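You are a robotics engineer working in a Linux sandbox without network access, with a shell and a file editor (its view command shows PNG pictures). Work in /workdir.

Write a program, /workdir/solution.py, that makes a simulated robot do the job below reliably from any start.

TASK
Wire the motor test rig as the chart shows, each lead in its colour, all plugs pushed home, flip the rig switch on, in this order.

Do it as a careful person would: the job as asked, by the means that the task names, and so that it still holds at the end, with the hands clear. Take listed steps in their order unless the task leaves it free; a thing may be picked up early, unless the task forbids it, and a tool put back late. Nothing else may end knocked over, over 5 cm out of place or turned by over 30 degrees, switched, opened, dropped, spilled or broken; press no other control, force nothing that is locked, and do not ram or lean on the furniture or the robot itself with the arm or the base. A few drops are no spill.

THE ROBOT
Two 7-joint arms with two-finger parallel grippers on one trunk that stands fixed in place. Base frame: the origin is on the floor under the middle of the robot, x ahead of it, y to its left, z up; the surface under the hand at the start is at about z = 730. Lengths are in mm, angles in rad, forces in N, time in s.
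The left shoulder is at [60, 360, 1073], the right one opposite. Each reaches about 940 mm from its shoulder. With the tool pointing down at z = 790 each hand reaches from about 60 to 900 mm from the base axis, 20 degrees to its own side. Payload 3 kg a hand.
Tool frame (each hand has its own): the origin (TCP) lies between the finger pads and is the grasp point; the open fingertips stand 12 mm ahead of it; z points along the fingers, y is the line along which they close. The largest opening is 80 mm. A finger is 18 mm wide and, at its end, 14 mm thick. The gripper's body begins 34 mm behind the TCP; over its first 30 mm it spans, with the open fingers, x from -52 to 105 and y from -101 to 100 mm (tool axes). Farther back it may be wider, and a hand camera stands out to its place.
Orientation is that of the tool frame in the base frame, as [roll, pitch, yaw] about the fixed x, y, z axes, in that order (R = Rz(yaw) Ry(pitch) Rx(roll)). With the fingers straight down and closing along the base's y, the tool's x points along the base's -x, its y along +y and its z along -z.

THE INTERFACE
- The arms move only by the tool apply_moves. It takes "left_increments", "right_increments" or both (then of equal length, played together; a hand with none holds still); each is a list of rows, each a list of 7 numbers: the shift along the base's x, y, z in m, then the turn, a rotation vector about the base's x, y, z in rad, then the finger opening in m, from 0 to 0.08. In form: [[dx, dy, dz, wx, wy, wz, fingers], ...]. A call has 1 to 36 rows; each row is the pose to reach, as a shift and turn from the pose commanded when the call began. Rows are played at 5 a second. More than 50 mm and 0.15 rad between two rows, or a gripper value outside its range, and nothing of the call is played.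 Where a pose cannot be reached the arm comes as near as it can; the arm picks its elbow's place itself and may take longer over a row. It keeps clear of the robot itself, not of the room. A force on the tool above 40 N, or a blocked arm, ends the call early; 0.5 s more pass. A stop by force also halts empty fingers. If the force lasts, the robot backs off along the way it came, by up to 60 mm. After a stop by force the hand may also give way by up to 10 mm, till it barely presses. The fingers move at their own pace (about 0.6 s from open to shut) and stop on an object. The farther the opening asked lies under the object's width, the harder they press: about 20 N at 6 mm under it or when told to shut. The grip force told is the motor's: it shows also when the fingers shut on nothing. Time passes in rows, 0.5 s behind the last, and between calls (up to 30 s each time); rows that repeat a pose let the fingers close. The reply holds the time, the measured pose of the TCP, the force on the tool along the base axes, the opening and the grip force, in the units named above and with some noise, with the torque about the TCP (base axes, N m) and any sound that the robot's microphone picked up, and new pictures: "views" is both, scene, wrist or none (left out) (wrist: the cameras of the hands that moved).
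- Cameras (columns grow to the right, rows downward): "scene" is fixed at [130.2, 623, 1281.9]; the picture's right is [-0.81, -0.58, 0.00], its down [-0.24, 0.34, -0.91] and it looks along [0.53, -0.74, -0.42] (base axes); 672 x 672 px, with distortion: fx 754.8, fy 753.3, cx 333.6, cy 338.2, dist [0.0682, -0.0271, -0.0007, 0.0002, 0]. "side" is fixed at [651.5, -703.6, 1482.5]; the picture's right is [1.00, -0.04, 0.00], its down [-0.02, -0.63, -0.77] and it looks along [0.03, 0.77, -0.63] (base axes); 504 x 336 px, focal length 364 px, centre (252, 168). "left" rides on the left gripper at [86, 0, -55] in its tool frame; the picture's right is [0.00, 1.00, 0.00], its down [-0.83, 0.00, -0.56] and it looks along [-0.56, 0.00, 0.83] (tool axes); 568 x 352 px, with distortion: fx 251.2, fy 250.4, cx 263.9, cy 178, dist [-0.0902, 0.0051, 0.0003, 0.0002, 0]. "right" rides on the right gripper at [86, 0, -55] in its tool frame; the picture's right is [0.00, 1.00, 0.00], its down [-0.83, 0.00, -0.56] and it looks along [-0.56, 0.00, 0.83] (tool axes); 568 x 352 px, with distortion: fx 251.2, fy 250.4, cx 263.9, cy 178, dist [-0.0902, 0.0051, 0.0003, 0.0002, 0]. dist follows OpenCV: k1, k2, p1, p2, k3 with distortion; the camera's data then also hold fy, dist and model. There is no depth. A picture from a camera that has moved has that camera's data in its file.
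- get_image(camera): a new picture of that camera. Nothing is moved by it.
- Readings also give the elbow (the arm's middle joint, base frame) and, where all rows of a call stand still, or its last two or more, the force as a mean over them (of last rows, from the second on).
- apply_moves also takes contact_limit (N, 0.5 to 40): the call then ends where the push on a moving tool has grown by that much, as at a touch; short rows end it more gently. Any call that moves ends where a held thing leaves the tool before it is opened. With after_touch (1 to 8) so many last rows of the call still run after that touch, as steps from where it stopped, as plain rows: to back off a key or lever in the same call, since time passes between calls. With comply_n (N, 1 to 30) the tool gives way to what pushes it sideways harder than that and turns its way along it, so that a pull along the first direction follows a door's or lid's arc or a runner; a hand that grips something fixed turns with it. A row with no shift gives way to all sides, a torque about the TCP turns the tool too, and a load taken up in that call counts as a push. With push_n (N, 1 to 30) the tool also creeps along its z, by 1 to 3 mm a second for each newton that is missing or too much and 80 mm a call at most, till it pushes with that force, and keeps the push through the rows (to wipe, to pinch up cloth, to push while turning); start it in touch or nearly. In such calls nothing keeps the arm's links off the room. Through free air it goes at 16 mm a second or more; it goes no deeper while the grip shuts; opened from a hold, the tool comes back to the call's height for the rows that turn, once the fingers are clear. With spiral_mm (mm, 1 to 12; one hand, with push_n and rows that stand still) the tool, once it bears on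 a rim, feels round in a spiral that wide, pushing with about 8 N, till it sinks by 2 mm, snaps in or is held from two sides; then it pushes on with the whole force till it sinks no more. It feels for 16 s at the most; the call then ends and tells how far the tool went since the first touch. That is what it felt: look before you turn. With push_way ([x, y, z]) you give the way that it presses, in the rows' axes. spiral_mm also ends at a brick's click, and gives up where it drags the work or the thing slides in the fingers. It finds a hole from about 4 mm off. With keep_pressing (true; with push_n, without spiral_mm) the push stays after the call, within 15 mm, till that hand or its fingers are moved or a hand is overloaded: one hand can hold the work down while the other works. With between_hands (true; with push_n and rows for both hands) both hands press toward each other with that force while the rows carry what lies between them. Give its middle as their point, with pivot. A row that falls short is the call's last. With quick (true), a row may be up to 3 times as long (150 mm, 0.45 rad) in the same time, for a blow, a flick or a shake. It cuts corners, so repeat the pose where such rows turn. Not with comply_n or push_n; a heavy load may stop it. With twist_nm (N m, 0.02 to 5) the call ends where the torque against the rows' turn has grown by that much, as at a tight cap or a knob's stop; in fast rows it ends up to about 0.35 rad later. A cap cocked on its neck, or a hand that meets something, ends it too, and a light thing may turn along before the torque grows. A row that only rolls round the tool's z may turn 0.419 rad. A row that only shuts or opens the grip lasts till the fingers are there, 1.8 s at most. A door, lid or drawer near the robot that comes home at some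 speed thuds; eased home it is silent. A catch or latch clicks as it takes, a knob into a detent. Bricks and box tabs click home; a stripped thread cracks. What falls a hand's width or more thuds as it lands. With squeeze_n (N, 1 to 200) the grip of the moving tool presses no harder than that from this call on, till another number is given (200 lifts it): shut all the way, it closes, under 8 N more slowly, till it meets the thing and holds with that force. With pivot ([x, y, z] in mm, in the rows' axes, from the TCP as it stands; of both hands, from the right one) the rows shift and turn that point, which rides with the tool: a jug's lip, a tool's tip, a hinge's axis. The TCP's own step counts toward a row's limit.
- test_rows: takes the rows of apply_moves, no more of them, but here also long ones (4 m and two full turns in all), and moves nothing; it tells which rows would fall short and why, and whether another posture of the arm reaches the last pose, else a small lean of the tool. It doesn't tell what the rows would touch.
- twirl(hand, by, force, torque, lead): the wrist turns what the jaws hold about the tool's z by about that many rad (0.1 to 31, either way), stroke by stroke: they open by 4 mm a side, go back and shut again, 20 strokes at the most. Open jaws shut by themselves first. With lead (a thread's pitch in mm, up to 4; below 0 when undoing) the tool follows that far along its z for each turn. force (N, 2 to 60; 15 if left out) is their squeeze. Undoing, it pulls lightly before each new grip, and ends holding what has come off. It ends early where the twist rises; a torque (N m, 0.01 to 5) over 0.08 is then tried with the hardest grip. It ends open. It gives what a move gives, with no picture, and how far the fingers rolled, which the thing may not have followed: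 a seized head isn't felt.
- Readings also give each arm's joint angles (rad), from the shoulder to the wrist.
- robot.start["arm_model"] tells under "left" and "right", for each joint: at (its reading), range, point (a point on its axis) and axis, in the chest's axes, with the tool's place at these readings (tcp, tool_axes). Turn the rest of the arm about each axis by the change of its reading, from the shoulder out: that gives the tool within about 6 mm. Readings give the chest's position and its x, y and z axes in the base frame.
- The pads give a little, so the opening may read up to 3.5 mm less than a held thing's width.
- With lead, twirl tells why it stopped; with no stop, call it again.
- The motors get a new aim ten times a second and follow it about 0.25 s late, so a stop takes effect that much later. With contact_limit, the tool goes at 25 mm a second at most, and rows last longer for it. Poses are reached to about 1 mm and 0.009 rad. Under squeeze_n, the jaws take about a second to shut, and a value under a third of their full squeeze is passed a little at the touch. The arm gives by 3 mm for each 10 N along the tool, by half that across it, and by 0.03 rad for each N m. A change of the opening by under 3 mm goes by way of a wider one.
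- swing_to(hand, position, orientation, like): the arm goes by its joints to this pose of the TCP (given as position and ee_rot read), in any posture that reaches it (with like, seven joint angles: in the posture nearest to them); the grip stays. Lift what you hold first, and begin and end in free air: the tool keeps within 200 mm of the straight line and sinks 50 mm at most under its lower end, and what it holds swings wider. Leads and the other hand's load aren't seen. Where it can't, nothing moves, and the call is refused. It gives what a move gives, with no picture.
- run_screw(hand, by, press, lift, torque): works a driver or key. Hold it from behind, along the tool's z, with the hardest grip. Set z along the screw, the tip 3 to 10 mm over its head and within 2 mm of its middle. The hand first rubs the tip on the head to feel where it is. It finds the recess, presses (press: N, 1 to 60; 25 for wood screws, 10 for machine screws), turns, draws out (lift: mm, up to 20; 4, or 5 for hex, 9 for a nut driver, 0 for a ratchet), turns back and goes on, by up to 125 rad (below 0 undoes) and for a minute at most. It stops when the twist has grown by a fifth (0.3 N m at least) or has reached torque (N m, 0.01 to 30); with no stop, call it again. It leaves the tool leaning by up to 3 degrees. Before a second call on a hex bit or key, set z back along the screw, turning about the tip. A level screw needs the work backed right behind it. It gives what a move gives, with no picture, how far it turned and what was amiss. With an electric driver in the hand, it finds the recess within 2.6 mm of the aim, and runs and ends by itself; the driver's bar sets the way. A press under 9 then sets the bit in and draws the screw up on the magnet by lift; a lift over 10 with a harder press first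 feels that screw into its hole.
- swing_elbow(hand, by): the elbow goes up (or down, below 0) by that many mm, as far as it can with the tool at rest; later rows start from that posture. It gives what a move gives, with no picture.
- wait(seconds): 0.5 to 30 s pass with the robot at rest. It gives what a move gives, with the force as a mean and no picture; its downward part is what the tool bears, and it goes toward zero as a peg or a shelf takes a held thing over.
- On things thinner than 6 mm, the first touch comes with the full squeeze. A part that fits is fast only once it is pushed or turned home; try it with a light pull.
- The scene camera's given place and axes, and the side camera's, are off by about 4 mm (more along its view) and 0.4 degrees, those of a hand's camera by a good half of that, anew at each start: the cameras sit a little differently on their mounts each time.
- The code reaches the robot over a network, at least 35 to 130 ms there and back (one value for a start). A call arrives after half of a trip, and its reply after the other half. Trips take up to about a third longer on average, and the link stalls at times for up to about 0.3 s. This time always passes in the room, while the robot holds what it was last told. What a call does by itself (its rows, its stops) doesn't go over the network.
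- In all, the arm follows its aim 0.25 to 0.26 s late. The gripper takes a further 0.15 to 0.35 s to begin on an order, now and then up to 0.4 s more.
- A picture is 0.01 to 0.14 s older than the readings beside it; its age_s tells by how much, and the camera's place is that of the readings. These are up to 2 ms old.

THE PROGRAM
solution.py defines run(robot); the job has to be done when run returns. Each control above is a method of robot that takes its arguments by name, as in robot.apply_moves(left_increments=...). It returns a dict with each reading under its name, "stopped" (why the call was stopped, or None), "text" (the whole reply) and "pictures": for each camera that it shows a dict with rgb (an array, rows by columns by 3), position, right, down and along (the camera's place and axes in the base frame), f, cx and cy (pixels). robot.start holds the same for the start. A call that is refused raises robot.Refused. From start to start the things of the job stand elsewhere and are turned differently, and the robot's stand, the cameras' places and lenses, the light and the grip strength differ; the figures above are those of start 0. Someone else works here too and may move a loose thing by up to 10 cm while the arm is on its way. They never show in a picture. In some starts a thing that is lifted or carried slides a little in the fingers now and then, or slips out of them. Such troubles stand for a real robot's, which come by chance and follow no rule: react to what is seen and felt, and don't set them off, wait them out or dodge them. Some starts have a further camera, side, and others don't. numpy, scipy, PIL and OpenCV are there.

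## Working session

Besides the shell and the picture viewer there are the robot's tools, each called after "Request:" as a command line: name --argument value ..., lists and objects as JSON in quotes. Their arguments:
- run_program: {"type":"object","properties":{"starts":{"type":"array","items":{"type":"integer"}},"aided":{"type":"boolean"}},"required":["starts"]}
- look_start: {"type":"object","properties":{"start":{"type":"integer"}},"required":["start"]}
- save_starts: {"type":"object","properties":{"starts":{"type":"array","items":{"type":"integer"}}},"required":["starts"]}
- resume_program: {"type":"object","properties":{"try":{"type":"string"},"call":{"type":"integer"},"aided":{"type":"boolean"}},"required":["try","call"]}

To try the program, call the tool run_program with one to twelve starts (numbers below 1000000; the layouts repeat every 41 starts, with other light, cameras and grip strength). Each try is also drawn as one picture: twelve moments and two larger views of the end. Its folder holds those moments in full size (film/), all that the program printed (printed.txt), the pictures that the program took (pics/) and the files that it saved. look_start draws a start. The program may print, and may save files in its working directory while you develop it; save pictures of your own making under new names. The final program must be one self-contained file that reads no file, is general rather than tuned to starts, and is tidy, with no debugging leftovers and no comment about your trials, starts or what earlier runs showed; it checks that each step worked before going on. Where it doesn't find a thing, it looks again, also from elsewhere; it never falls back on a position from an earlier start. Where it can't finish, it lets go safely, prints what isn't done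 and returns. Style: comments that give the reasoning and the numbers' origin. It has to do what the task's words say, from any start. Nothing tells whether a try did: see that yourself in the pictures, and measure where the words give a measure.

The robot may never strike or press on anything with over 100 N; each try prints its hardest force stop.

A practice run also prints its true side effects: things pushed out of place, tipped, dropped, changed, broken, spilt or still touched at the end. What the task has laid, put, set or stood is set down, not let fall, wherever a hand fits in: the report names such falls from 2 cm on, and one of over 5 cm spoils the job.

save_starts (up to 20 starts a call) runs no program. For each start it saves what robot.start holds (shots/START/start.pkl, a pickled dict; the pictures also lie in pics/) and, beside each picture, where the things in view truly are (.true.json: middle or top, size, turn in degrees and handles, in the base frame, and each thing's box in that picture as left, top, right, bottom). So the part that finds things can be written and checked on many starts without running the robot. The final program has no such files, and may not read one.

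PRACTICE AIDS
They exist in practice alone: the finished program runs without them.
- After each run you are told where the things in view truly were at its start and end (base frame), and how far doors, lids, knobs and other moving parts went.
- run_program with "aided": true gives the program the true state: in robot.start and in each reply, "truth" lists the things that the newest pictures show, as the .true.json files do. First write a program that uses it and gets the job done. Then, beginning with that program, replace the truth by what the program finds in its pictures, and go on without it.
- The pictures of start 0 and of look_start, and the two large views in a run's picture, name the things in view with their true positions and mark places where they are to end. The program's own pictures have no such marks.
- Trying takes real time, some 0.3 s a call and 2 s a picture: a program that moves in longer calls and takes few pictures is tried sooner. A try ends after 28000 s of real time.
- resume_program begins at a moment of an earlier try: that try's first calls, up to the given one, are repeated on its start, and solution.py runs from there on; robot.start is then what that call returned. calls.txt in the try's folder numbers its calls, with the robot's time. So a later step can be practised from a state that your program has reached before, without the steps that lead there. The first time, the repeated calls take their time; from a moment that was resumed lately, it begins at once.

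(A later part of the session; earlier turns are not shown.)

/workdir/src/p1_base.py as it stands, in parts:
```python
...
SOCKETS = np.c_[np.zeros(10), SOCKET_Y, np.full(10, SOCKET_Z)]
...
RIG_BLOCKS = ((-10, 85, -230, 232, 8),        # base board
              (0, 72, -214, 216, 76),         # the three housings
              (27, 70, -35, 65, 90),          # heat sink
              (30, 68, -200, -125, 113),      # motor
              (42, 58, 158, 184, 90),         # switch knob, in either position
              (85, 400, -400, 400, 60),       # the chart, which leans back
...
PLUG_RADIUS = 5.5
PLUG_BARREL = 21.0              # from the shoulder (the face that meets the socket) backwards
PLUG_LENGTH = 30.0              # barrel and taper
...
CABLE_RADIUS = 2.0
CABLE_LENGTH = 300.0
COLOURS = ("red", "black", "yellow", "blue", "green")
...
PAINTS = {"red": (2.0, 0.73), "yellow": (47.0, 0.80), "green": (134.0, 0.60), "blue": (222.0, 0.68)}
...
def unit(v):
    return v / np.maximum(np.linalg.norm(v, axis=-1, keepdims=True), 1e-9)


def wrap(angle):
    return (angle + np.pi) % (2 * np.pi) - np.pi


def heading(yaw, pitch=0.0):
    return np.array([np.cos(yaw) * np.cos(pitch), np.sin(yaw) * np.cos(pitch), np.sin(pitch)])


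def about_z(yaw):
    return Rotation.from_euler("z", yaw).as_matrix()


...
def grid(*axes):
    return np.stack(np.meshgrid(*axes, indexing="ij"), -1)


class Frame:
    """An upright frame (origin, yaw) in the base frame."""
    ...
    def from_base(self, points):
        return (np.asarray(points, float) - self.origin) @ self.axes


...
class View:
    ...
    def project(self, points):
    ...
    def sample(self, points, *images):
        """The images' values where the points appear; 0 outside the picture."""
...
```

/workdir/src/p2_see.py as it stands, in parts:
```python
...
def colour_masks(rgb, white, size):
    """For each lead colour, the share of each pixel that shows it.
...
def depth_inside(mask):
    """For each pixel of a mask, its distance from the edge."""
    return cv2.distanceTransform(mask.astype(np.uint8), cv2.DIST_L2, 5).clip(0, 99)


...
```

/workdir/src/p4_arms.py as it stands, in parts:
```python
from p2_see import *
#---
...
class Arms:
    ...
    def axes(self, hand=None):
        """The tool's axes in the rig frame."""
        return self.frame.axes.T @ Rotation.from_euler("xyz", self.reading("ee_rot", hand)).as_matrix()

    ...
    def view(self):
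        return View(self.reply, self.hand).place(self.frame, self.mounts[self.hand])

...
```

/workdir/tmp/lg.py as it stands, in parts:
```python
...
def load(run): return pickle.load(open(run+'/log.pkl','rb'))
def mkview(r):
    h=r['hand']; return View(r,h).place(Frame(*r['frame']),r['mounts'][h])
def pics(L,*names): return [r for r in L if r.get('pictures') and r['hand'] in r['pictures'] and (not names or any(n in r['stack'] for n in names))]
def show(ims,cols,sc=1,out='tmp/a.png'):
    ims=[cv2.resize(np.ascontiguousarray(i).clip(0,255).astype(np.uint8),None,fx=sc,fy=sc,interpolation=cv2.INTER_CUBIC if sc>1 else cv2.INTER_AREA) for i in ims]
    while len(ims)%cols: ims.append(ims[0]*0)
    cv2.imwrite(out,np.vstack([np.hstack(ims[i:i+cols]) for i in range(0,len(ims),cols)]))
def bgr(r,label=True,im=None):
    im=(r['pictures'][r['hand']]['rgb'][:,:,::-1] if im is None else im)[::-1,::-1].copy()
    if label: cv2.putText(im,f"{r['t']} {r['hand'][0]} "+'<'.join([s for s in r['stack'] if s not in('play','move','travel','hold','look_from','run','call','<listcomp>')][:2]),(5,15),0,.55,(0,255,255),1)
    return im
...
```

Request:
run_program --starts '[20,13,31,38,33,3]' --aided true

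```text
start 20: the program ran to its end; ended at 66 s after 24 calls; force stops 0; side effects: none; picture: runs/007_start20/film.png
truly, at the start (base frame, mm): red test lead middle [522.0, 245.0, 746.0]; red test plug middle [619.0, 233.0, 736.0], turned 78.0 degrees; red test plug middle [607.0, 211.0, 736.0], turned 158.0 degrees; black test lead middle [580.0, 254.0, 741.0]; black test plug middle [673.0, 269.0, 736.0], turned 92.0 degrees; black test plug middle [678.0, 237.0, 736.0], turned 85.0 degrees; green test lead middle [563.0, 161.0, 733.0]; green test plug middle [662.0, 151.0, 736.0], turned 75.0 degrees; green test plug middle [645.0, 108.0, 736.0], turned 69.0 degrees; yellow test lead middle [591.0, 48.0, 733.0]; yellow test plug middle [686.0, 72.0, 736.0], turned 91.0 degrees; yellow test plug middle [686.0, 26.0, 736.0], turned 91.0 degrees; blue test lead middle [590.0, -135.0, 733.0]; blue test plug middle [674.0, -85.0, 736.0], turned 107.0 degrees; blue test plug middle [688.0, -129.0, 736.0], turned 107.0 degrees; rig switch middle [770.0, 207.0, 813.0], slid to 0.0 (shut 0.0, open 10.0)
truly, at the end (base frame, mm): red test lead middle [522.0, 245.0, 746.0]; red test plug middle [619.0, 233.0, 736.0], turned 78.0 degrees; red test plug middle [607.0, 211.0, 736.0], turned 158.0 degrees; black test lead middle [580.0, 254.0, 741.0]; black test plug middle [673.0, 269.0, 736.0], turned 92.0 degrees; black test plug middle [678.0, 237.0, 736.0], turned 85.0 degrees; green test lead middle [563.0, 161.0, 733.0]; green test plug middle [662.0, 151.0, 736.0], turned 75.0 degrees; green test plug middle [645.0, 108.0, 736.0], turned 69.0 degrees; yellow test lead middle [591.0, 48.0, 733.0]; yellow test plug middle [686.0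, 72.0, 736.0], turned 91.0 degrees; yellow test plug middle [686.0, 26.0, 736.0], turned 91.0 degrees; blue test lead middle [590.0, -135.0, 733.0]; blue test plug middle [674.0, -85.0, 736.0], turned 107.0 degrees; blue test plug middle [688.0, -129.0, 736.0], turned 107.0 degrees; rig switch middle [770.0, 207.0, 813.0], slid to 0.0 (shut 0.0, open 10.0)
truly, parts that move: rig switch slides from 0 (shut) to 10 (open) mm: 0 at the start, 0 to 0 on the way, 0 at the end
rig [720.3  31.1 730.6] -0.0016 {'left': 26, 'right': 30}
{'red': (0, 2), 'black': (1, 3), 'yellow': (4, 7), 'blue': (5, 9), 'green': (6, 8)}

start 13: the program ran to its end; ended at 63 s after 24 calls; force stops 0; side effects: none; picture: runs/007_start13/film.png
truly, at the start (base frame, mm): red test lead middle [554.0, 188.0, 734.0]; red test plug middle [616.0, 257.0, 736.0], turned -30.0 degrees; red test plug middle [639.0, 221.0, 737.0], turned -80.0 degrees; black test lead middle [538.0, 211.0, 735.0]; black test plug middle [618.0, 173.0, 737.0], turned -113.0 degrees; black test plug middle [587.0, 125.0, 736.0], turned -150.0 degrees; green test lead middle [449.0, 40.0, 733.0]; green test plug middle [545.0, 64.0, 736.0], turned 91.0 degrees; green test plug middle [545.0, 18.0, 736.0], turned 91.0 degrees; yellow test lead middle [540.0, -69.0, 733.0]; yellow test plug middle [632.0, -103.0, 736.0], turned 56.0 degrees; yellow test plug middle [606.0, -141.0, 736.0], turned 56.0 degrees; blue test lead middle [418.0, -121.0, 733.0]; blue test plug middle [516.0, -119.0, 736.0], turned 78.0 degrees; blue test plug middle [506.0, -164.0, 736.0], turned 78.0 degrees; rig switch middle [720.0, 157.0, 813.0], slid to 0.0 (shut 0.0, open 10.0)
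truly, at the end (base frame, mm): red test lead middle [554.0, 188.0, 734.0]; red test plug middle [616.0, 257.0, 736.0], turned -30.0 degrees; red test plug middle [639.0, 221.0, 737.0], turned -80.0 degrees; black test lead middle [538.0, 211.0, 735.0]; black test plug middle [618.0, 173.0, 737.0], turned -113.0 degrees; black test plug middle [587.0, 125.0, 736.0], turned -150.0 degrees; green test lead middle [449.0, 40.0, 733.0]; green test plug middle [545.0, 64.0, 736.0], turned 91.0 degrees; green test plug middle [545.0, 18.0, 736.0], turned 91.0 degrees; yellow test lead middle [540.0, -69.0, 733.0]; yellow test plug middle [632.0, -103.0, 736.0], turned 56.0 degrees; yellow test plug middle [606.0, -141.0, 736.0], turned 56.0 degrees; blue test lead middle [418.0, -121.0, 733.0]; blue test plug middle [516.0, -119.0, 736.0], turned 78.0 degrees; blue test plug middle [506.0, -164.0, 736.0], turned 78.0 degrees; rig switch middle [720.0, 157.0, 813.0], slid to 0.0 (shut 0.0, open 10.0)
truly, parts that move: rig switch slides from 0 (shut) to 10 (open) mm: 0 at the start, 0 to 0 on the way, 0 at the end
rig [670.2 -18.9 730.3] -0.0038 {'left': 33, 'right': 32}
{'red': (0, 2), 'black': (1, 3), 'yellow': (4, 7), 'blue': (5, 9), 'green': (6, 8)}

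start 31: the program ran to its end; ended at 67 s after 24 calls; force stops 0; side effects: none; picture: runs/007_start31/film.png
truly, at the start (base frame, mm): red test lead middle [504.0, 182.0, 733.0]; red test plug middle [600.0, 160.0, 736.0], turned 63.0 degrees; red test plug middle [579.0, 118.0, 736.0], turned 63.0 degrees; black test lead middle [569.0, -60.0, 734.0]; black test plug middle [615.0, 19.0, 736.0], turned 131.0 degrees; black test plug middle [651.0, 2.0, 736.0], turned 136.0 degrees; green test lead middle [591.0, -37.0, 736.0]; green test plug middle [683.0, -53.0, 737.0], turned -91.0 degrees; green test plug middle [643.0, -113.0, 736.0], turned -153.0 degrees; yellow test lead middle [529.0, -192.0, 734.0]; yellow test plug middle [624.0, -162.0, 736.0], turned 97.0 degrees; yellow test plug middle [623.0, -203.0, 736.0], turned 97.0 degrees; blue test lead middle [523.0, -242.0, 734.0]; blue test plug middle [617.0, -257.0, 736.0], turned 66.0 degrees; blue test plug middle [605.0, -299.0, 736.0], turned 66.0 degrees; rig switch middle [770.0, 107.0, 813.0], slid to 0.0 (shut 0.0, open 10.0)
truly, at the end (base frame, mm): red test lead middle [504.0, 182.0, 733.0]; red test plug middle [600.0, 160.0, 736.0], turned 63.0 degrees; red test plug middle [579.0, 118.0, 736.0], turned 63.0 degrees; black test lead middle [569.0, -60.0, 734.0]; black test plug middle [615.0, 19.0, 736.0], turned 131.0 degrees; black test plug middle [651.0, 2.0, 736.0], turned 136.0 degrees; green test lead middle [591.0, -37.0, 736.0]; green test plug middle [683.0, -53.0, 737.0], turned -91.0 degrees; green test plug middle [643.0, -113.0, 736.0], turned -153.0 degrees; yellow test lead middle [529.0, -192.0, 734.0]; yellow test plug middle [624.0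, -162.0, 736.0], turned 97.0 degrees; yellow test plug middle [623.0, -203.0, 736.0], turned 97.0 degrees; blue test lead middle [523.0, -242.0, 734.0]; blue test plug middle [617.0, -257.0, 736.0], turned 66.0 degrees; blue test plug middle [605.0, -299.0, 736.0], turned 66.0 degrees; rig switch middle [770.0, 107.0, 813.0], slid to 0.0 (shut 0.0, open 10.0)
truly, parts that move: rig switch slides from 0 (shut) to 10 (open) mm: 0 at the start, 0 to 0 on the way, 0 at the end
rig [719.7 -68.4 730. ] -0.0035 {'left': 29, 'right': 31}
{'red': (0, 2), 'black': (1, 3), 'yellow': (4, 7), 'blue': (5, 9), 'green': (6, 8)}

start 38: the program ran to its end; ended at 63 s after 24 calls; force stops 0; side effects: none; picture: runs/007_start38/film.png
truly, at the start (base frame, mm): red test lead middle [475.0, 41.0, 746.0]; red test plug middle [542.0, 113.0, 736.0], turned 9.0 degrees; red test plug middle [566.0, 65.0, 736.0], turned -164.0 degrees; black test lead middle [499.0, 10.0, 734.0]; black test plug middle [598.0, 15.0, 736.0], turned 81.0 degrees; black test plug middle [589.0, -30.0, 736.0], turned 82.0 degrees; green test lead middle [499.0, -163.0, 733.0]; green test plug middle [584.0, -112.0, 736.0], turned 107.0 degrees; green test plug middle [598.0, -156.0, 736.0], turned 107.0 degrees; yellow test lead middle [514.0, -238.0, 734.0]; yellow test plug middle [608.0, -212.0, 736.0], turned 91.0 degrees; yellow test plug middle [609.0, -258.0, 736.0], turned 91.0 degrees; blue test lead middle [423.0, -302.0, 733.0]; blue test plug middle [511.0, -259.0, 736.0], turned 103.0 degrees; blue test plug middle [522.0, -304.0, 736.0], turned 103.0 degrees; rig switch middle [720.0, 57.0, 813.0], slid to 0.0 (shut 0.0, open 10.0)
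truly, at the end (base frame, mm): red test lead middle [475.0, 41.0, 746.0]; red test plug middle [542.0, 113.0, 736.0], turned 9.0 degrees; red test plug middle [566.0, 65.0, 736.0], turned -164.0 degrees; black test lead middle [499.0, 10.0, 734.0]; black test plug middle [598.0, 15.0, 736.0], turned 81.0 degrees; black test plug middle [589.0, -30.0, 736.0], turned 82.0 degrees; green test lead middle [499.0, -163.0, 733.0]; green test plug middle [584.0, -112.0, 736.0], turned 107.0 degrees; green test plug middle [598.0, -156.0, 736.0], turned 107.0 degrees; yellow test lead middle [514.0, -238.0, 734.0]; yellow test plug middle [608.0, -212.0, 736.0], turned 91.0 degrees; yellow test plug middle [609.0, -258.0, 736.0], turned 91.0 degrees; blue test lead middle [423.0, -302.0, 733.0]; blue test plug middle [511.0, -259.0, 736.0], turned 103.0 degrees; blue test plug middle [522.0, -304.0, 736.0], turned 103.0 degrees; rig switch middle [720.0, 57.0, 813.0], slid to 0.0 (shut 0.0, open 10.0)
truly, parts that move: rig switch slides from 0 (shut) to 10 (open) mm: 0 at the start, 0 to 0 on the way, 0 at the end
rig [ 669.7 -119.2  730.4] 0.001 {'left': 30, 'right': 32}
{'red': (0, 2), 'black': (1, 3), 'yellow': (4, 7), 'blue': (5, 9), 'green': (6, 8)}

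start 33: the program ran to its end; ended at 66 s after 24 calls; force stops 0; side effects: none; picture: runs/007_start33/film.png
truly, at the start (base frame, mm): red test lead middle [572.0, 255.0, 733.0]; red test plug middle [654.0, 309.0, 736.0], turned 109.0 degrees; red test plug middle [670.0, 266.0, 736.0], turned 109.0 degrees; black test lead middle [527.0, 189.0, 734.0]; black test plug middle [613.0, 199.0, 737.0], turned -70.0 degrees; black test plug middle [621.0, 161.0, 736.0], turned -116.0 degrees; green test lead middle [538.0, 115.0, 733.0]; green test plug middle [636.0, 84.0, 736.0], turned 61.0 degrees; green test plug middle [608.0, 54.0, 736.0], turned 68.0 degrees; yellow test lead middle [472.0, -5.0, 733.0]; yellow test plug middle [568.0, 13.0, 736.0], turned 87.0 degrees; yellow test plug middle [566.0, -33.0, 736.0], turned 88.0 degrees; blue test lead middle [589.0, -20.0, 733.0]; blue test plug middle [685.0, 2.0, 736.0], turned 89.0 degrees; blue test plug middle [684.0, -44.0, 736.0], turned 89.0 degrees; rig switch middle [770.0, 257.0, 813.0], slid to 0.0 (shut 0.0, open 10.0)
truly, at the end (base frame, mm): red test lead middle [572.0, 255.0, 733.0]; red test plug middle [654.0, 309.0, 736.0], turned 109.0 degrees; red test plug middle [670.0, 266.0, 736.0], turned 109.0 degrees; black test lead middle [527.0, 189.0, 734.0]; black test plug middle [613.0, 199.0, 737.0], turned -70.0 degrees; black test plug middle [621.0, 161.0, 736.0], turned -116.0 degrees; green test lead middle [538.0, 115.0, 733.0]; green test plug middle [636.0, 84.0, 736.0], turned 61.0 degrees; green test plug middle [608.0, 54.0, 736.0], turned 68.0 degrees; yellow test lead middle [472.0, -5.0, 733.0]; yellow test plug middle [568.0, 13.0,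 736.0], turned 87.0 degrees; yellow test plug middle [566.0, -33.0, 736.0], turned 88.0 degrees; blue test lead middle [589.0, -20.0, 733.0]; blue test plug middle [685.0, 2.0, 736.0], turned 89.0 degrees; blue test plug middle [684.0, -44.0, 736.0], turned 89.0 degrees; rig switch middle [770.0, 257.0, 813.0], slid to 0.0 (shut 0.0, open 10.0)
truly, parts that move: rig switch slides from 0 (shut) to 10 (open) mm: 0 at the start, 0 to 0 on the way, 0 at the end
rig [719.4  81.2 729.9] 0.0012 {'left': 33, 'right': 31}
{'red': (0, 2), 'black': (1, 3), 'yellow': (4, 7), 'blue': (5, 9), 'green': (6, 8)}

start 3: the program ran to its end; ended at 66 s after 24 calls; force stops 0; side effects: none; picture: runs/007_start3/film.png
truly, at the start (base frame, mm): red test lead middle [666.0, 291.0, 733.0]; red test plug middle [767.0, 286.0, 736.0], turned 64.0 degrees; red test plug middle [747.0, 245.0, 736.0], turned 64.0 degrees; black test lead middle [500.0, 37.0, 733.0]; black test plug middle [578.0, 97.0, 736.0], turned 115.0 degrees; black test plug middle [597.0, 55.0, 736.0], turned 115.0 degrees; green test lead middle [519.0, -22.0, 733.0]; green test plug middle [611.0, 15.0, 736.0], turned 98.0 degrees; green test plug middle [617.0, -31.0, 736.0], turned 98.0 degrees; yellow test lead middle [492.0, -94.0, 733.0]; yellow test plug middle [588.0, -77.0, 736.0], turned 87.0 degrees; yellow test plug middle [585.0, -123.0, 736.0], turned 87.0 degrees; blue test lead middle [468.0, -205.0, 733.0]; blue test plug middle [561.0, -176.0, 736.0], turned 94.0 degrees; blue test plug middle [564.0, -222.0, 736.0], turned 94.0 degrees; rig switch middle [770.0, 157.0, 813.0], slid to 0.0 (shut 0.0, open 10.0)
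truly, at the end (base frame, mm): red test lead middle [666.0, 291.0, 733.0]; red test plug middle [767.0, 286.0, 736.0], turned 64.0 degrees; red test plug middle [747.0, 245.0, 736.0], turned 64.0 degrees; black test lead middle [500.0, 37.0, 733.0]; black test plug middle [578.0, 97.0, 736.0], turned 115.0 degrees; black test plug middle [597.0, 55.0, 736.0], turned 115.0 degrees; green test lead middle [519.0, -22.0, 733.0]; green test plug middle [611.0, 15.0, 736.0], turned 98.0 degrees; green test plug middle [617.0, -31.0, 736.0], turned 98.0 degrees; yellow test lead middle [492.0, -94.0, 733.0]; yellow test plug middle [588.0, -77.0, 736.0], turned 87.0 degrees; yellow test plug middle [585.0, -123.0, 736.0], turned 87.0 degrees; blue test lead middle [468.0, -205.0, 733.0]; blue test plug middle [561.0, -176.0, 736.0], turned 94.0 degrees; blue test plug middle [564.0, -222.0, 736.0], turned 94.0 degrees; rig switch middle [770.0, 157.0, 813.0], slid to 0.0 (shut 0.0, open 10.0)
truly, parts that move: rig switch slides from 0 (shut) to 10 (open) mm: 0 at the start, 0 to 0 on the way, 0 at the end
rig [719.4 -18.7 730.4] -0.0009 {'left': 28, 'right': 33}
{'red': (0, 2), 'black': (1, 3), 'yellow': (4, 7), 'blue': (5, 9), 'green': (6, 8)}
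```

```bash
cd /workdir; python - <<'EOF'
import sys; sys.path.insert(0,'tmp')
from lg import *
ims=[bgr(r) for r in pics(load('runs/007_start20'),'survey')][::-1][:6]
for n,k in ((38,5),(13,5),(31,3)): ims.append(bgr(pics(load(f'runs/007_start{n}'),'survey')[k]))
show(ims,3,1.1)
EOF
```

```text
(no output)
```

View /workdir/tmp/a.png

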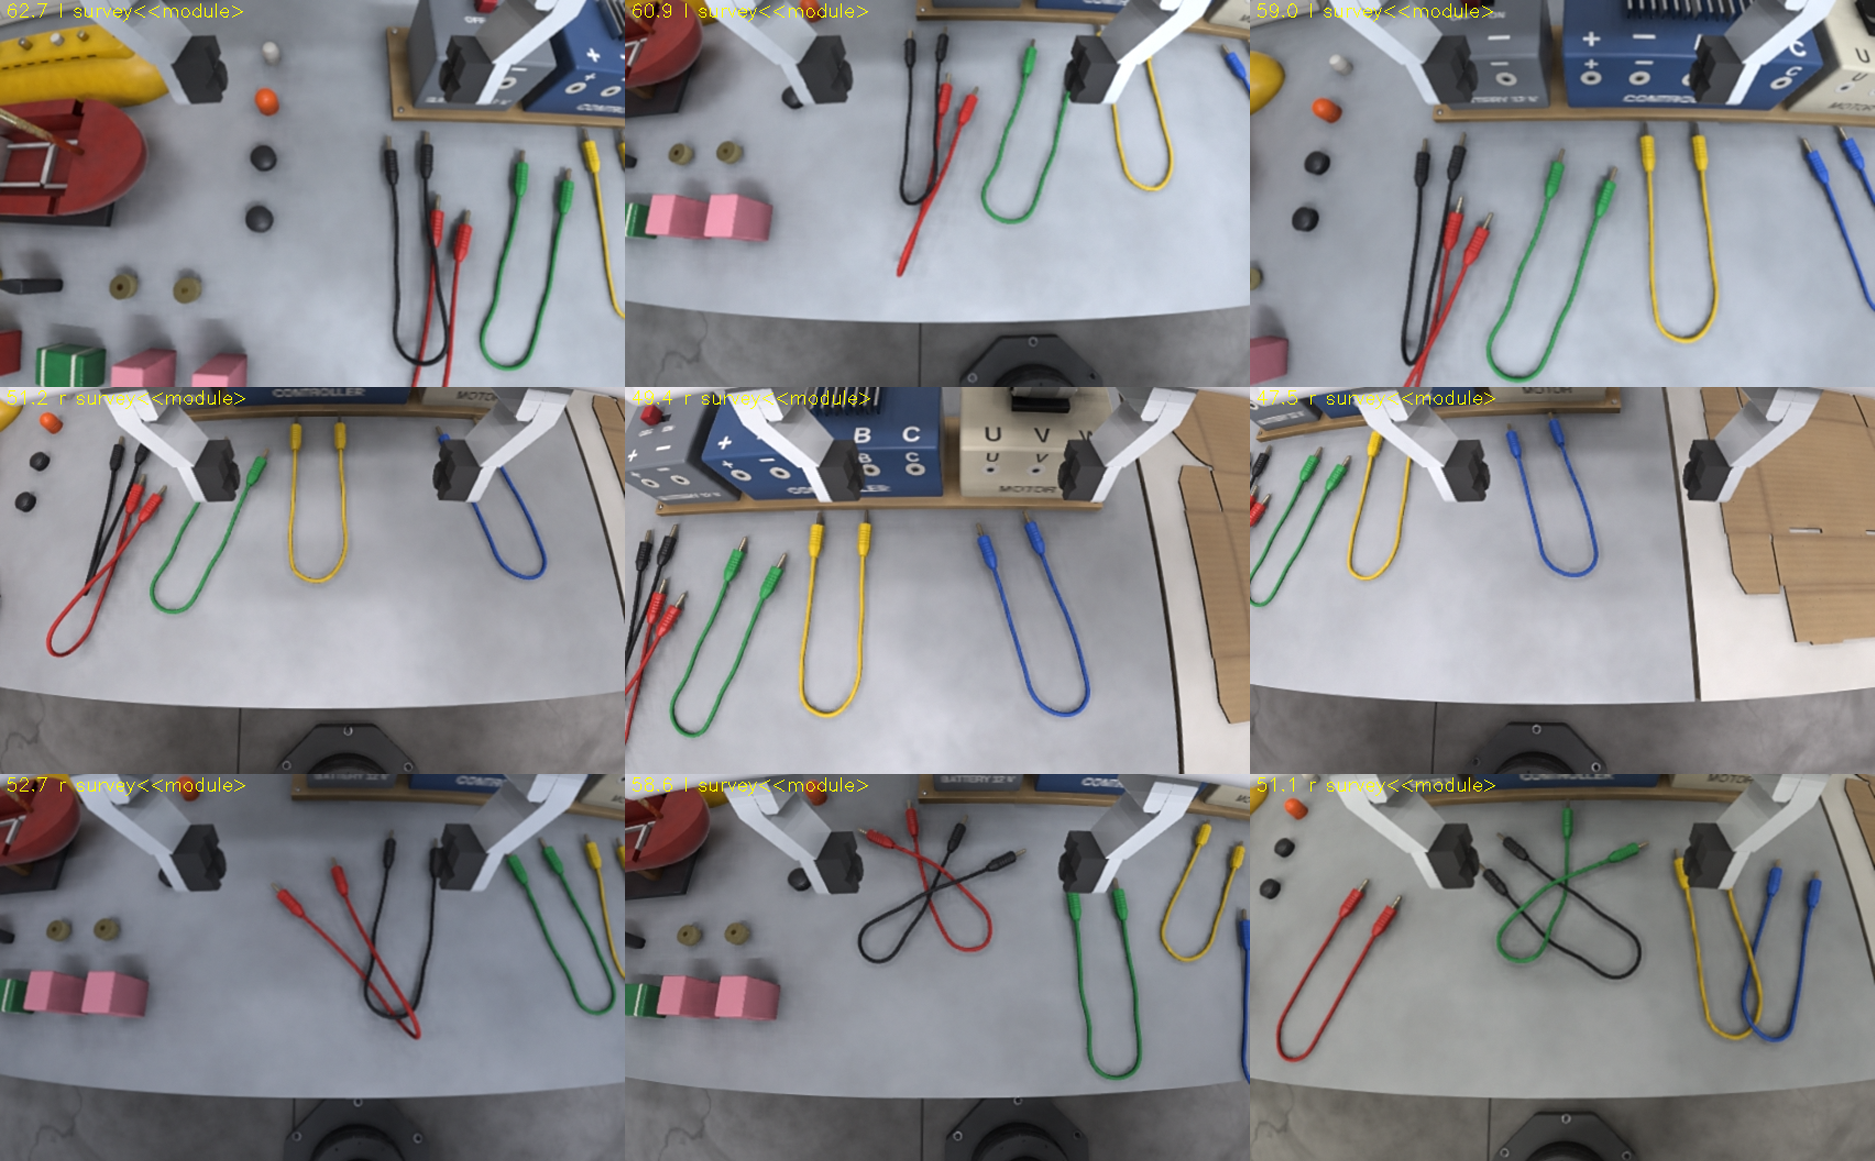

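```bash
cd /workdir; cat > src/p3_scene.py <<'EOF'
from p2_see import *
#---
# --------------------------------------------------------------------------------------
# The leads in space, from several views.  A plug is [X, Y, Z, yaw, pitch] of its barrel's
# middle and the way that its pin points.
# --------------------------------------------------------------------------------------
def plug_way(plug):
    yaw, pitch = plug[..., 3], plug[..., 4]
    return np.stack([np.cos(yaw) * np.cos(pitch), np.sin(yaw) * np.cos(pitch), np.sin(pitch)], -1)


def on_plug(plug, behind):
    """The point on a plug's axis so far behind its shoulder."""
    return plug[..., :3] + plug_way(plug) * (PLUG_BARREL / 2 - behind)


def seated_plug(socket):
    return np.r_[SOCKETS[socket] - [PLUG_BARREL / 2, 0, 0], 0.0, 0.0]


def plug_radius(behind):
    return np.interp(behind, [PLUG_BARREL, PLUG_LENGTH], [PLUG_RADIUS, CABLE_RADIUS + 0.6])


def descend(cost, start, sizes, rounds):
    """Pattern search: cost takes many parameter rows at once; the steps halve when stuck."""
    pattern = grid(*[[0, -1, 1]] * len(start)).reshape(-1, len(start)) * sizes
    best, value = np.array(start, float), np.inf
    for level in range(rounds):
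        for _ in range(4):
            tries = best + pattern / 2 ** level
            values = cost(tries)
            best, value = tries[values.argmin()], values.min()
            if values.argmin() == 0:
                break
    return best, value


class Sight:
    """What one view says about each colour: for every pixel the distance to the colour's
    edge (below 0 inside), whether the view can tell, and whether another lead is in front."""

    def __init__(self, view, clear=None):
        self.view = view
        clear = view.clear if clear is None else clear
        spots = grid(np.arange(-280, -20, 6.0), np.arange(-250, 300, 6.0), [0.0]).reshape(-1, 3)
        bench, shown = view.sample(spots, view.rgb, view.clear)
        bench = bench[shown > 0.99] if (shown > 0.99).sum() > 50 else view.rgb.reshape(-1, 3)
        size = view.lens[0, 0] * 26 / max(view.position[2], 80)         # two plugs side by side
        masks = colour_masks(view.rgb, np.median(bench, axis=0), size)
        # Blue and black can't be told from the housings and their shadows.
        off_rig = clear.copy()
        for x0, x1, y0, y1, top in RIG_BLOCKS[1:4]:
            edges = view.project(grid([x0 - 1.0, x1], np.linspace(y0, y1, 15), [0.0, top]))
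            cv2.fillConvexPoly(off_rig, cv2.convexHull(edges.reshape(-1, 2).astype(np.int32)), 0.0)
        tells = {c: off_rig if c in ("blue", "black") else clear for c in COLOURS}
        shows = {c: (masks[c] * tells[c] > 0.45).astype(np.uint8) for c in COLOURS}
        # Slivers of shadow beside other leads are not black cable; glints are no holes.
        square = np.ones((3, 3), np.uint8)
        painted = cv2.dilate(sum(shows[c] for c in PAINTS), square)
        shows["black"] = cv2.morphologyEx(shows["black"], cv2.MORPH_CLOSE, square)
        shows["black"] &= cv2.morphologyEx(shows["black"], cv2.MORPH_OPEN, square) | (painted == 0)
        bridge = cv2.getStructuringElement(cv2.MORPH_ELLIPSE, (int(size * 0.4) | 1,) * 2)
        self.maps = {}
        for colour, own in shows.items():
            hidden = (cv2.dilate(sum(shows[c] for c in COLOURS if c != colour), square) > 0) & (own == 0)
            whole = (own > 0) | (hidden & (cv2.morphologyEx(own, cv2.MORPH_CLOSE, bridge) > 0))
            edge = np.where(whole, 0.5 - depth_inside(whole), depth_inside(~whole) - 0.5)
            self.maps[colour] = np.dstack([edge, tells[colour], hidden]).astype(np.float32)

    def read(self, colour, points):
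        """At each point: mm to the colour's edge, 1 if the view can tell, 1 if hidden."""
        values = self.view.sample(points, self.maps[colour])[0]
        scale = np.abs((points - self.view.position) @ self.view.axes[2]) / self.view.lens[0, 0]
        return values[..., 0] * scale, 1.0 * (values[..., 1] > 0.99), values[..., 2]

    def plug_misfit(self, colour, plugs):
        """Summed misfit of the plugs' outlines, and the number of points that were in view."""
        way = plug_way(plugs)[:, None]
        ray = unit(plugs[:, None, :3] - self.view.position)
        side = unit(np.cross(way, ray))
        over = np.cross(way, side)
        over *= -np.sign((over * ray).sum(-1, keepdims=True) * (way * ray).sum(-1, keepdims=True))
        flank = np.array([2.5, 7, 11.5, 16, 20, 24, 27.5])
        rim = np.radians([30, 50, 130, 150])              # the pin hides the middle of the rim
        core = np.array([7.0, 13, 19, 36, 42])            # the last two lie on the cable
        behind = np.r_[flank, flank, np.full(4, 0.5), core]
        sideways = np.r_[plug_radius(flank), -plug_radius(flank), PLUG_RADIUS * np.cos(rim), 0 * core]
        upwards = np.r_[0 * flank, 0 * flank, PLUG_RADIUS * np.sin(rim), 0 * core]
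        points = (plugs[:, None, :3] + way * (PLUG_BARREL / 2 - behind)[:, None]
                  + side * sideways[:, None] + over * upwards[:, None])
        edge, tells, hidden = self.read(colour, points)
        miss = edge - np.r_[np.zeros(18), -4.8, -4.8, -4.8, -1.0, -1.0]
        miss[:, 18:21] = np.maximum(miss[:, 18:21], 0)
        miss[:, 21:] = np.sign(miss[:, 21:]) * np.maximum(np.abs(miss[:, 21:]) - 1, 0)
        misfit = miss ** 2 / (miss ** 2 + 1.5 ** 2)
        weight = np.r_[np.ones(14), np.full(4, 2.0), np.ones(5)] * tells
        return (weight * np.minimum(misfit, 1 - 0.6 * hidden)).sum(1), weight.sum(1)


class Scene:
    """Several sights of the leads, taken while nothing moved."""

    def __init__(self, sights):
        self.sights = list(sights)

    def gap(self, colour, points):
        """A lower bound on the distance in mm from each point to the lead of that colour."""
        gap = np.full(points.shape[:-1], -99.0)
        count = np.zeros(points.shape[:-1])
        for sight in self.sights:
            edge, tells, _ = sight.read(colour, points)
            gap, count = np.where(tells > 0, np.maximum(gap, edge), gap), count + tells
        # One view alone can't place anything that is off the bench.
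        return np.where((count > 1) | ((count == 1) & (points[..., 2] < 12)), gap, 30.0)

    def plug_misfit(self, colour, plugs):
        """About 0.1 for a true plug, over 0.4 for anything else."""
        sums = np.sum([sight.plug_misfit(colour, plugs) for sight in self.sights], axis=0)
        lowest = plugs[:, 2] - PLUG_RADIUS - PLUG_BARREL / 2 * np.abs(np.sin(plugs[:, 4]))
        # Where the views leave it open, a plug lies flat on the bench.
        resting = 0.05 * np.maximum(-lowest, 0) + 0.015 * np.tanh((plugs[:, 2] - PLUG_RADIUS) / 3)
        return (sums[0] + 5.0) / (sums[1] + 8.0) + resting + 0.03 * np.abs(plugs[:, 4])

    def fit_plug(self, colour, guess):
        return descend(lambda plugs: self.plug_misfit(colour, plugs), guess,
                       [2.0, 2.0, 2.0, 0.16, 0.16], 4)

    def plugs(self, colour, hints=()):
        """The loose plugs of a colour, the surest first."""
        spots = grid(np.arange(-310, 80, 2.0), np.arange(-340, 340, 2.0), [PLUG_RADIUS, 11.0])
        total, count = np.zeros(spots.shape[:-1]), np.zeros(spots.shape[:-1])
        for sight in self.sights:
            edge, tells, _ = sight.read(colour, spots)
            total, count = total + tells * np.clip(-edge, 0, 5), count + tells
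        thickness = total / np.maximum(count, 1) - 0.6 / np.maximum(count, 0.1)
        guesses = list(hints)
        for _ in range(7):
            spot = spots[np.unravel_index(thickness.argmax(), thickness.shape)]
            if thickness.max() < 2.6:
                break
            thickness[np.linalg.norm(spots - spot, axis=-1) < 10] = 0
            tries = np.array([np.r_[spot + along * heading(yaw), yaw, 0] for along in range(-8, 9, 2)
                              for yaw in np.arange(-np.pi, np.pi, np.pi / 18)])
            misfit = self.plug_misfit(colour, tries)
            first = tries[misfit.argmin()]
            turned = np.abs(wrap(tries[:, 3] - first[3])) > 2
            guesses += [first, tries[turned][misfit[turned].argmin()]]
        found = []
        for plug, misfit in sorted((self.fit_plug(colour, g) for g in guesses), key=lambda f: f[1]):
            if misfit < 0.42 and all(np.linalg.norm(plug[:3] - other[:3]) > 9 for other in found):
                found.append(np.r_[plug[:3], wrap(plug[3]), plug[4]])
                self.last_misfits = getattr(self, "last_misfits", []) + [misfit]
        return found

    def cable_misfit(self, colour, points):
        """mm by which the points miss the middle of a cable, on average over the views."""
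        total, count = np.full(len(points), 1.0), np.full(len(points), 0.5)
        for sight in self.sights:
            edge, tells, hidden = sight.read(colour, points)
            miss = np.minimum(np.clip(edge + CABLE_RADIUS, 0, 6), 6 - 4.2 * hidden)
            total, count = total + tells * miss, count + tells
        return total / count

    def trace(self, colour, plug, end=None):
        """The cable from a plug on, as points 5 mm apart, and its mean misfit.

        A beam search over smooth curves of the cable's length; with end, the other plug.
        """
        step, width = 5.0, 250
        cone = np.array([(0.0, 0.0)] + [(bend, turn) for bend, count in ((0.11, 6), (0.24, 10), (0.42, 12))
                                        for turn in np.arange(count) * 2 * np.pi / count])
        curves, ways, costs = on_plug(plug, PLUG_LENGTH)[None, None], -plug_way(plug)[None], np.zeros(1)
        best = (np.inf, None)
        for count in range(1, int(CABLE_LENGTH / step) + (5 if end is not None else 1)):
            level = unit(np.cross(ways, [0.01, 0.02, 1.0]))[:, None]
            aside = level * np.cos(cone[:, 1:]) + np.cross(ways[:, None], level) * np.sin(cone[:, 1:])
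            ways = (ways[:, None] * np.cos(cone[:, :1]) + aside * np.sin(cone[:, :1])).reshape(-1, 3)
            parents = np.repeat(np.arange(len(curves)), len(cone))
            points = curves[parents, -1] + step * ways
            # Bends cost a little; so does height, as the views can't always tell it.
            costs = ((costs[:, None] + 5 * cone[:, 0] ** 2).ravel() + self.cable_misfit(colour, points)
                     + 0.15 * np.tanh((points[:, 2] - CABLE_RADIUS) / 5) + np.maximum(1.5 - points[:, 2], 0))
            order = np.argsort(costs)[:12 * width]
            cells = np.c_[points[order] / 1.5, ways[order] / 0.3].round() @ 1009.0 ** np.arange(6)[::-1] % 1e15
            keep = order[np.sort(np.unique(cells, return_index=True)[1])[:width]]
            curves = np.concatenate([curves[parents[keep]], points[keep, None]], axis=1)
            ways, costs = ways[keep], costs[keep]
            if end is not None and count * step > CABLE_LENGTH - 25:
                totals = costs + np.linalg.norm(curves[:, -1] - on_plug(end, PLUG_LENGTH), axis=1)
                best = min(best, (totals.min() / count, curves[totals.argmin()]), key=lambda b: b[0])
        return (best[1], best[0]) if end is not None else (curves[0], costs[0] / count)
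EOF
python - <<'EOF'
s=open('src/p3_scene.py').read()
s=s.replace('''            cells = np.c_[points[order] / 1.5, ways[order] / 0.3].round() @ 1009.0 ** np.arange(6)[::-1] % 1e15
            keep = order[np.sort(np.unique(cells, return_index=True)[1])[:width]]''','''            cells = np.c_[points[order] / 1.5, ways[order] / 0.3].round()      # keeps the beam wide
            keep = order[np.sort(np.unique(cells, axis=0, return_index=True)[1])[:width]]''')
open('src/p3_scene.py','w').write(s)
s=open('src/p4_arms.py').read().replace("from p2_see import *","from p3_scene import *")
open('src/p4_arms.py','w').write(s)
EOF
cat >> tmp/lg.py <<'EOF'
COL={'red':(0,0,255),'black':(255,255,255),'green':(0,255,0),'yellow':(0,255,255),'blue':(255,200,0)}
def ortho(views,z=3):
    P=grid(np.arange(70,-340,-1.),np.arange(360,-340,-1.),[z])[:,:,0]
    best=np.full(P.shape[:2],1e9); im=np.zeros(P.shape[:2]+(3,),np.float32)
    for v in views:
        rgb,cl=v.sample(P,v.rgb,v.clear); d=np.linalg.norm(P-v.position,axis=-1)+1e6*(cl<.99)
        im[d<best]=rgb[d<best]; best=np.minimum(best,d)
    return np.ascontiguousarray(im[:,:,::-1]).astype(np.uint8)
def px(p): return (int(round(360-p[1])),int(round(70-p[0])))
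def true_plugs(r,c):
    f=Frame(*r['frame']); return [np.r_[f.from_base(x['centre']),np.radians(x['yaw']-90),np.radians(90-x['tilt'])] for x in r['truth'] if x['name']==c+' test plug']
EOF
cat > tmp/t_scene.py <<'EOF'
import sys; sys.path.insert(0,'tmp')
from lg import *
from p3_scene import *
ims=[]
for run in sys.argv[1:]:
    R=pics(load(run),'survey')[:7]; V=[mkview(r) for r in R]
    t=time.time(); sc=Scene(map(Sight,V)); print(run,round(time.time()-t,1)); im=ortho(V)//3*2
    for c in COLOURS:
        t=time.time(); sc.last_misfits=[]; P=sc.plugs(c); t1=time.time()
        T=[p for r in R for p in true_plugs(r,c)]
        out=[]
        for p,m in zip(P,sc.last_misfits):
            ctr=on_plug(p,7.5); q=min(T,key=lambda q:np.linalg.norm(q[:3]-ctr))
            e=about_z(-p[3])@(ctr-q[:3]); out.append(f"{e} y{np.degrees(wrap(2*(p[3]-q[3]))/2):.0f} p{np.degrees(p[4]):.0f} m{m:.2f}")
            cv2.line(im,px(on_plug(p,-15)),px(on_plug(p,30)),COL[c],1); cv2.circle(im,px(on_plug(p,-15)),2,COL[c],1)
        if P:
            cur,m=sc.trace(c,P[0],P[1] if len(P)>1 else None); out.append(f"L{5*(len(cur)-1)} m{m:.2f} z{cur[:,2].max():.0f}")
            for q in cur: cv2.circle(im,px(q),1 if q[2]<10 else 2,COL[c],-1)
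        print('  ',c,*out,round(t1-t,1),round(time.time()-t1,1),sep=' | ')
    ims.append(im)
show(ims,2,1.3)
EOF
python tmp/t_scene.py runs/007_start*
```

```text
runs/007_start13 0.5
   | red | [ 0.8 -0.8 -0.9] y1 p1 m0.12 | [-0.  -0.9 -0.2] y-0 p0 m0.13 | L305 m0.91 z8 | 1.2 | 0.6
   | black | [ 0.9  0.4 -0.2] y1 p0 m0.19 | [ 1.8 -0.6 -1.2] y4 p0 m0.25 | [-239.5  215.9   -0.2] y-31 p0 m0.36 | L310 m0.92 z8 | 1.2 | 0.6
   | yellow | [ 1.3 -0.9 -0.2] y1 p0 m0.12 | [ 1.3 -1.2 -0.2] y1 p0 m0.13 | L300 m0.81 z6 | 1.0 | 0.6
   | blue | [ 0.2 -1.1 -0.2] y-1 p0 m0.09 | [ 0.4 -1.1 -0.2] y-0 p0 m0.11 | L300 m0.94 z6 | 0.8 | 0.7
   | green | [ 0.6 -0.4 -0.5] y0 p0 m0.11 | [ 0.  -0.4 -0.5] y0 p0 m0.11 | L310 m1.08 z5 | 0.8 | 0.6
runs/007_start20 0.5
   | red | [0.8 0.3 0.8] y-89 p-6 m0.14 | [1.6 0.3 0.7] y4 p-3 m0.19 | L310 m0.96 z45 | 0.9 | 0.7
   | black | [-0.1 -0.8  0.1] y-1 p0 m0.16 | [ 0.4 -0.6  0.1] y-4 p0 m0.17 | L310 m1.10 z32 | 1.3 | 0.6
   | yellow | [ 0.6 -0.4  0.1] y-1 p0 m0.11 | [ 1.5 -0.4  0.1] y-1 p0 m0.12 | L300 m0.81 z6 | 1.0 | 0.6
   | blue | [ 0.4 -0.3  0.1] y1 p0 m0.10 | [ 0.6 -0.3  0.1] y1 p0 m0.12 | L300 m0.92 z6 | 0.9 | 0.6
   | green | [ 1.3 -0.   0.1] y1 p0 m0.07 | [ 0.6 -0.7  0.4] y0 p0 m0.08 | L310 m1.11 z6 | 0.6 | 0.6
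runs/007_start3 0.4
   | red | [-0.9 -1.   0.8] y-2 p3 m0.14 | [12.6  1.6  0.2] y-3 p-2 m0.33 | L320 m1.22 z5 | 0.8 | 0.6
   | black | [ 0.   0.2 -0.1] y-2 p0 m0.22 | [-0.2  0.2 -0.1] y-1 p0 m0.22 | [212.7 133.    0.6] y10 p0 m0.41 | L310 m0.93 z6 | 0.9 | 0.6
   | yellow | [ 0.1 -0.1 -0.1] y-0 p0 m0.12 | [ 0.5  0.2 -0.1] y-2 p0 m0.14 | L300 m0.79 z6 | 0.8 | 0.6
   | blue | [-0.  -0.7 -0.1] y-1 p0 m0.08 | [ 0.2 -0.4 -0.1] y-1 p0 m0.09 | L300 m0.94 z6 | 1.0 | 0.6
   | green | [-0.8  0.1 -0.1] y1 p0 m0.08 | [-0.5  0.2 -0.1] y-0 p0 m0.08 | L310 m1.07 z6 | 0.7 | 0.6
runs/007_start31 0.4
   | red | [ 0.8 -0.4 -0.5] y0 p0 m0.10 | [ 0.2  0.4 -0.5] y1 p0 m0.11 | L305 m1.03 z6 | 1.1 | 0.6
   | black | [-0.2 -0.1 -0.5] y-2 p0 m0.17 | [-0.6 -0.  -0.5] y-1 p0 m0.19 | L305 m0.93 z6 | 1.0 | 0.6
   | yellow | [-0.2  0.1 -0.5] y1 p0 m0.12 | [-0.4 -0.5 -0.5] y-0 p0 m0.13 | L300 m0.74 z6 | 0.9 | 0.6
   | blue | [-0.6 -0.3 -0.2] y-1 p0 m0.11 | [-0.5 -1.2 -0.2] y-2 p0 m0.11 | L300 m0.98 z8 | 0.7 | 0.6
   | green | [-0.5 -0.7  0.2] y-0 p2 m0.09 | [-0.8  0.2  0.1] y1 p6 m0.10 | [-53.1  52.5  -0.1] y50 p1 m0.39 | [ 57.4 -41.1  -0.5] y36 p0 m0.42 | L305 m1.01 z9 | 1.0 | 0.6
runs/007_start33 0.4
   | red | [-0.9  0.5 -0.4] y1 p-1 m0.10 | [-0.4  0.4 -0.3] y1 p0 m0.10 | L305 m0.90 z6 | 1.2 | 0.6
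   | black | [-0.5 -0.6 -0.8] y-1 p0 m0.19 | [ 0.1  0.6 -0.6] y-0 p3 m0.21 | [-135.7  221.9   -0.3] y-58 p0 m0.41 | L310 m0.86 z7 | 1.2 | 0.6
   | yellow | [ 0.4  0.5 -0.6] y1 p0 m0.11 | [-0.4 -0.3 -0.6] y1 p0 m0.14 | L300 m0.73 z6 | 0.8 | 0.7
   | blue | [-0.5  0.4 -0.6] y1 p0 m0.09 | [ 0.1  0.3 -0.6] y-0 p0 m0.10 | L300 m1.01 z6 | 0.9 | 0.6
   | green | [-1.2 -0.4 -0.6] y-0 p0 m0.08 | [-1.  -0.9 -0.6] y1 p0 m0.09 | L310 m1.07 z6 | 0.8 | 0.6
runs/007_start38 0.4
   | red | [-0.3  0.1  0.4] y90 p-5 m0.10 | [-0.5  0.4 -0.1] y-56 p0 m0.12 | L305 m1.03 z43 | 1.1 | 0.6
   | black | [-0.3 -0.8 -0.6] y-1 p0 m0.22 | [-0.8 -0.9 -0.9] y-2 p0 m0.24 | L305 m0.87 z9 | 1.3 | 0.6
   | yellow | [ 0.8 -0.5 -0.1] y-1 p0 m0.11 | [ 0.4 -0.5 -0.1] y-1 p0 m0.13 | L300 m0.76 z8 | 0.8 | 0.6
   | blue | [-0.1 -0.3 -0.1] y-1 p0 m0.09 | [ 0.6 -0.6 -0.1] y-2 p0 m0.11 | L300 m1.01 z6 | 0.8 | 0.6
   | green | [-0.8 -0.8 -0.1] y-0 p0 m0.08 | [-0.4 -0.4 -0.1] y1 p0 m0.09 | L310 m1.07 z6 | 1.0 | 0.6
```

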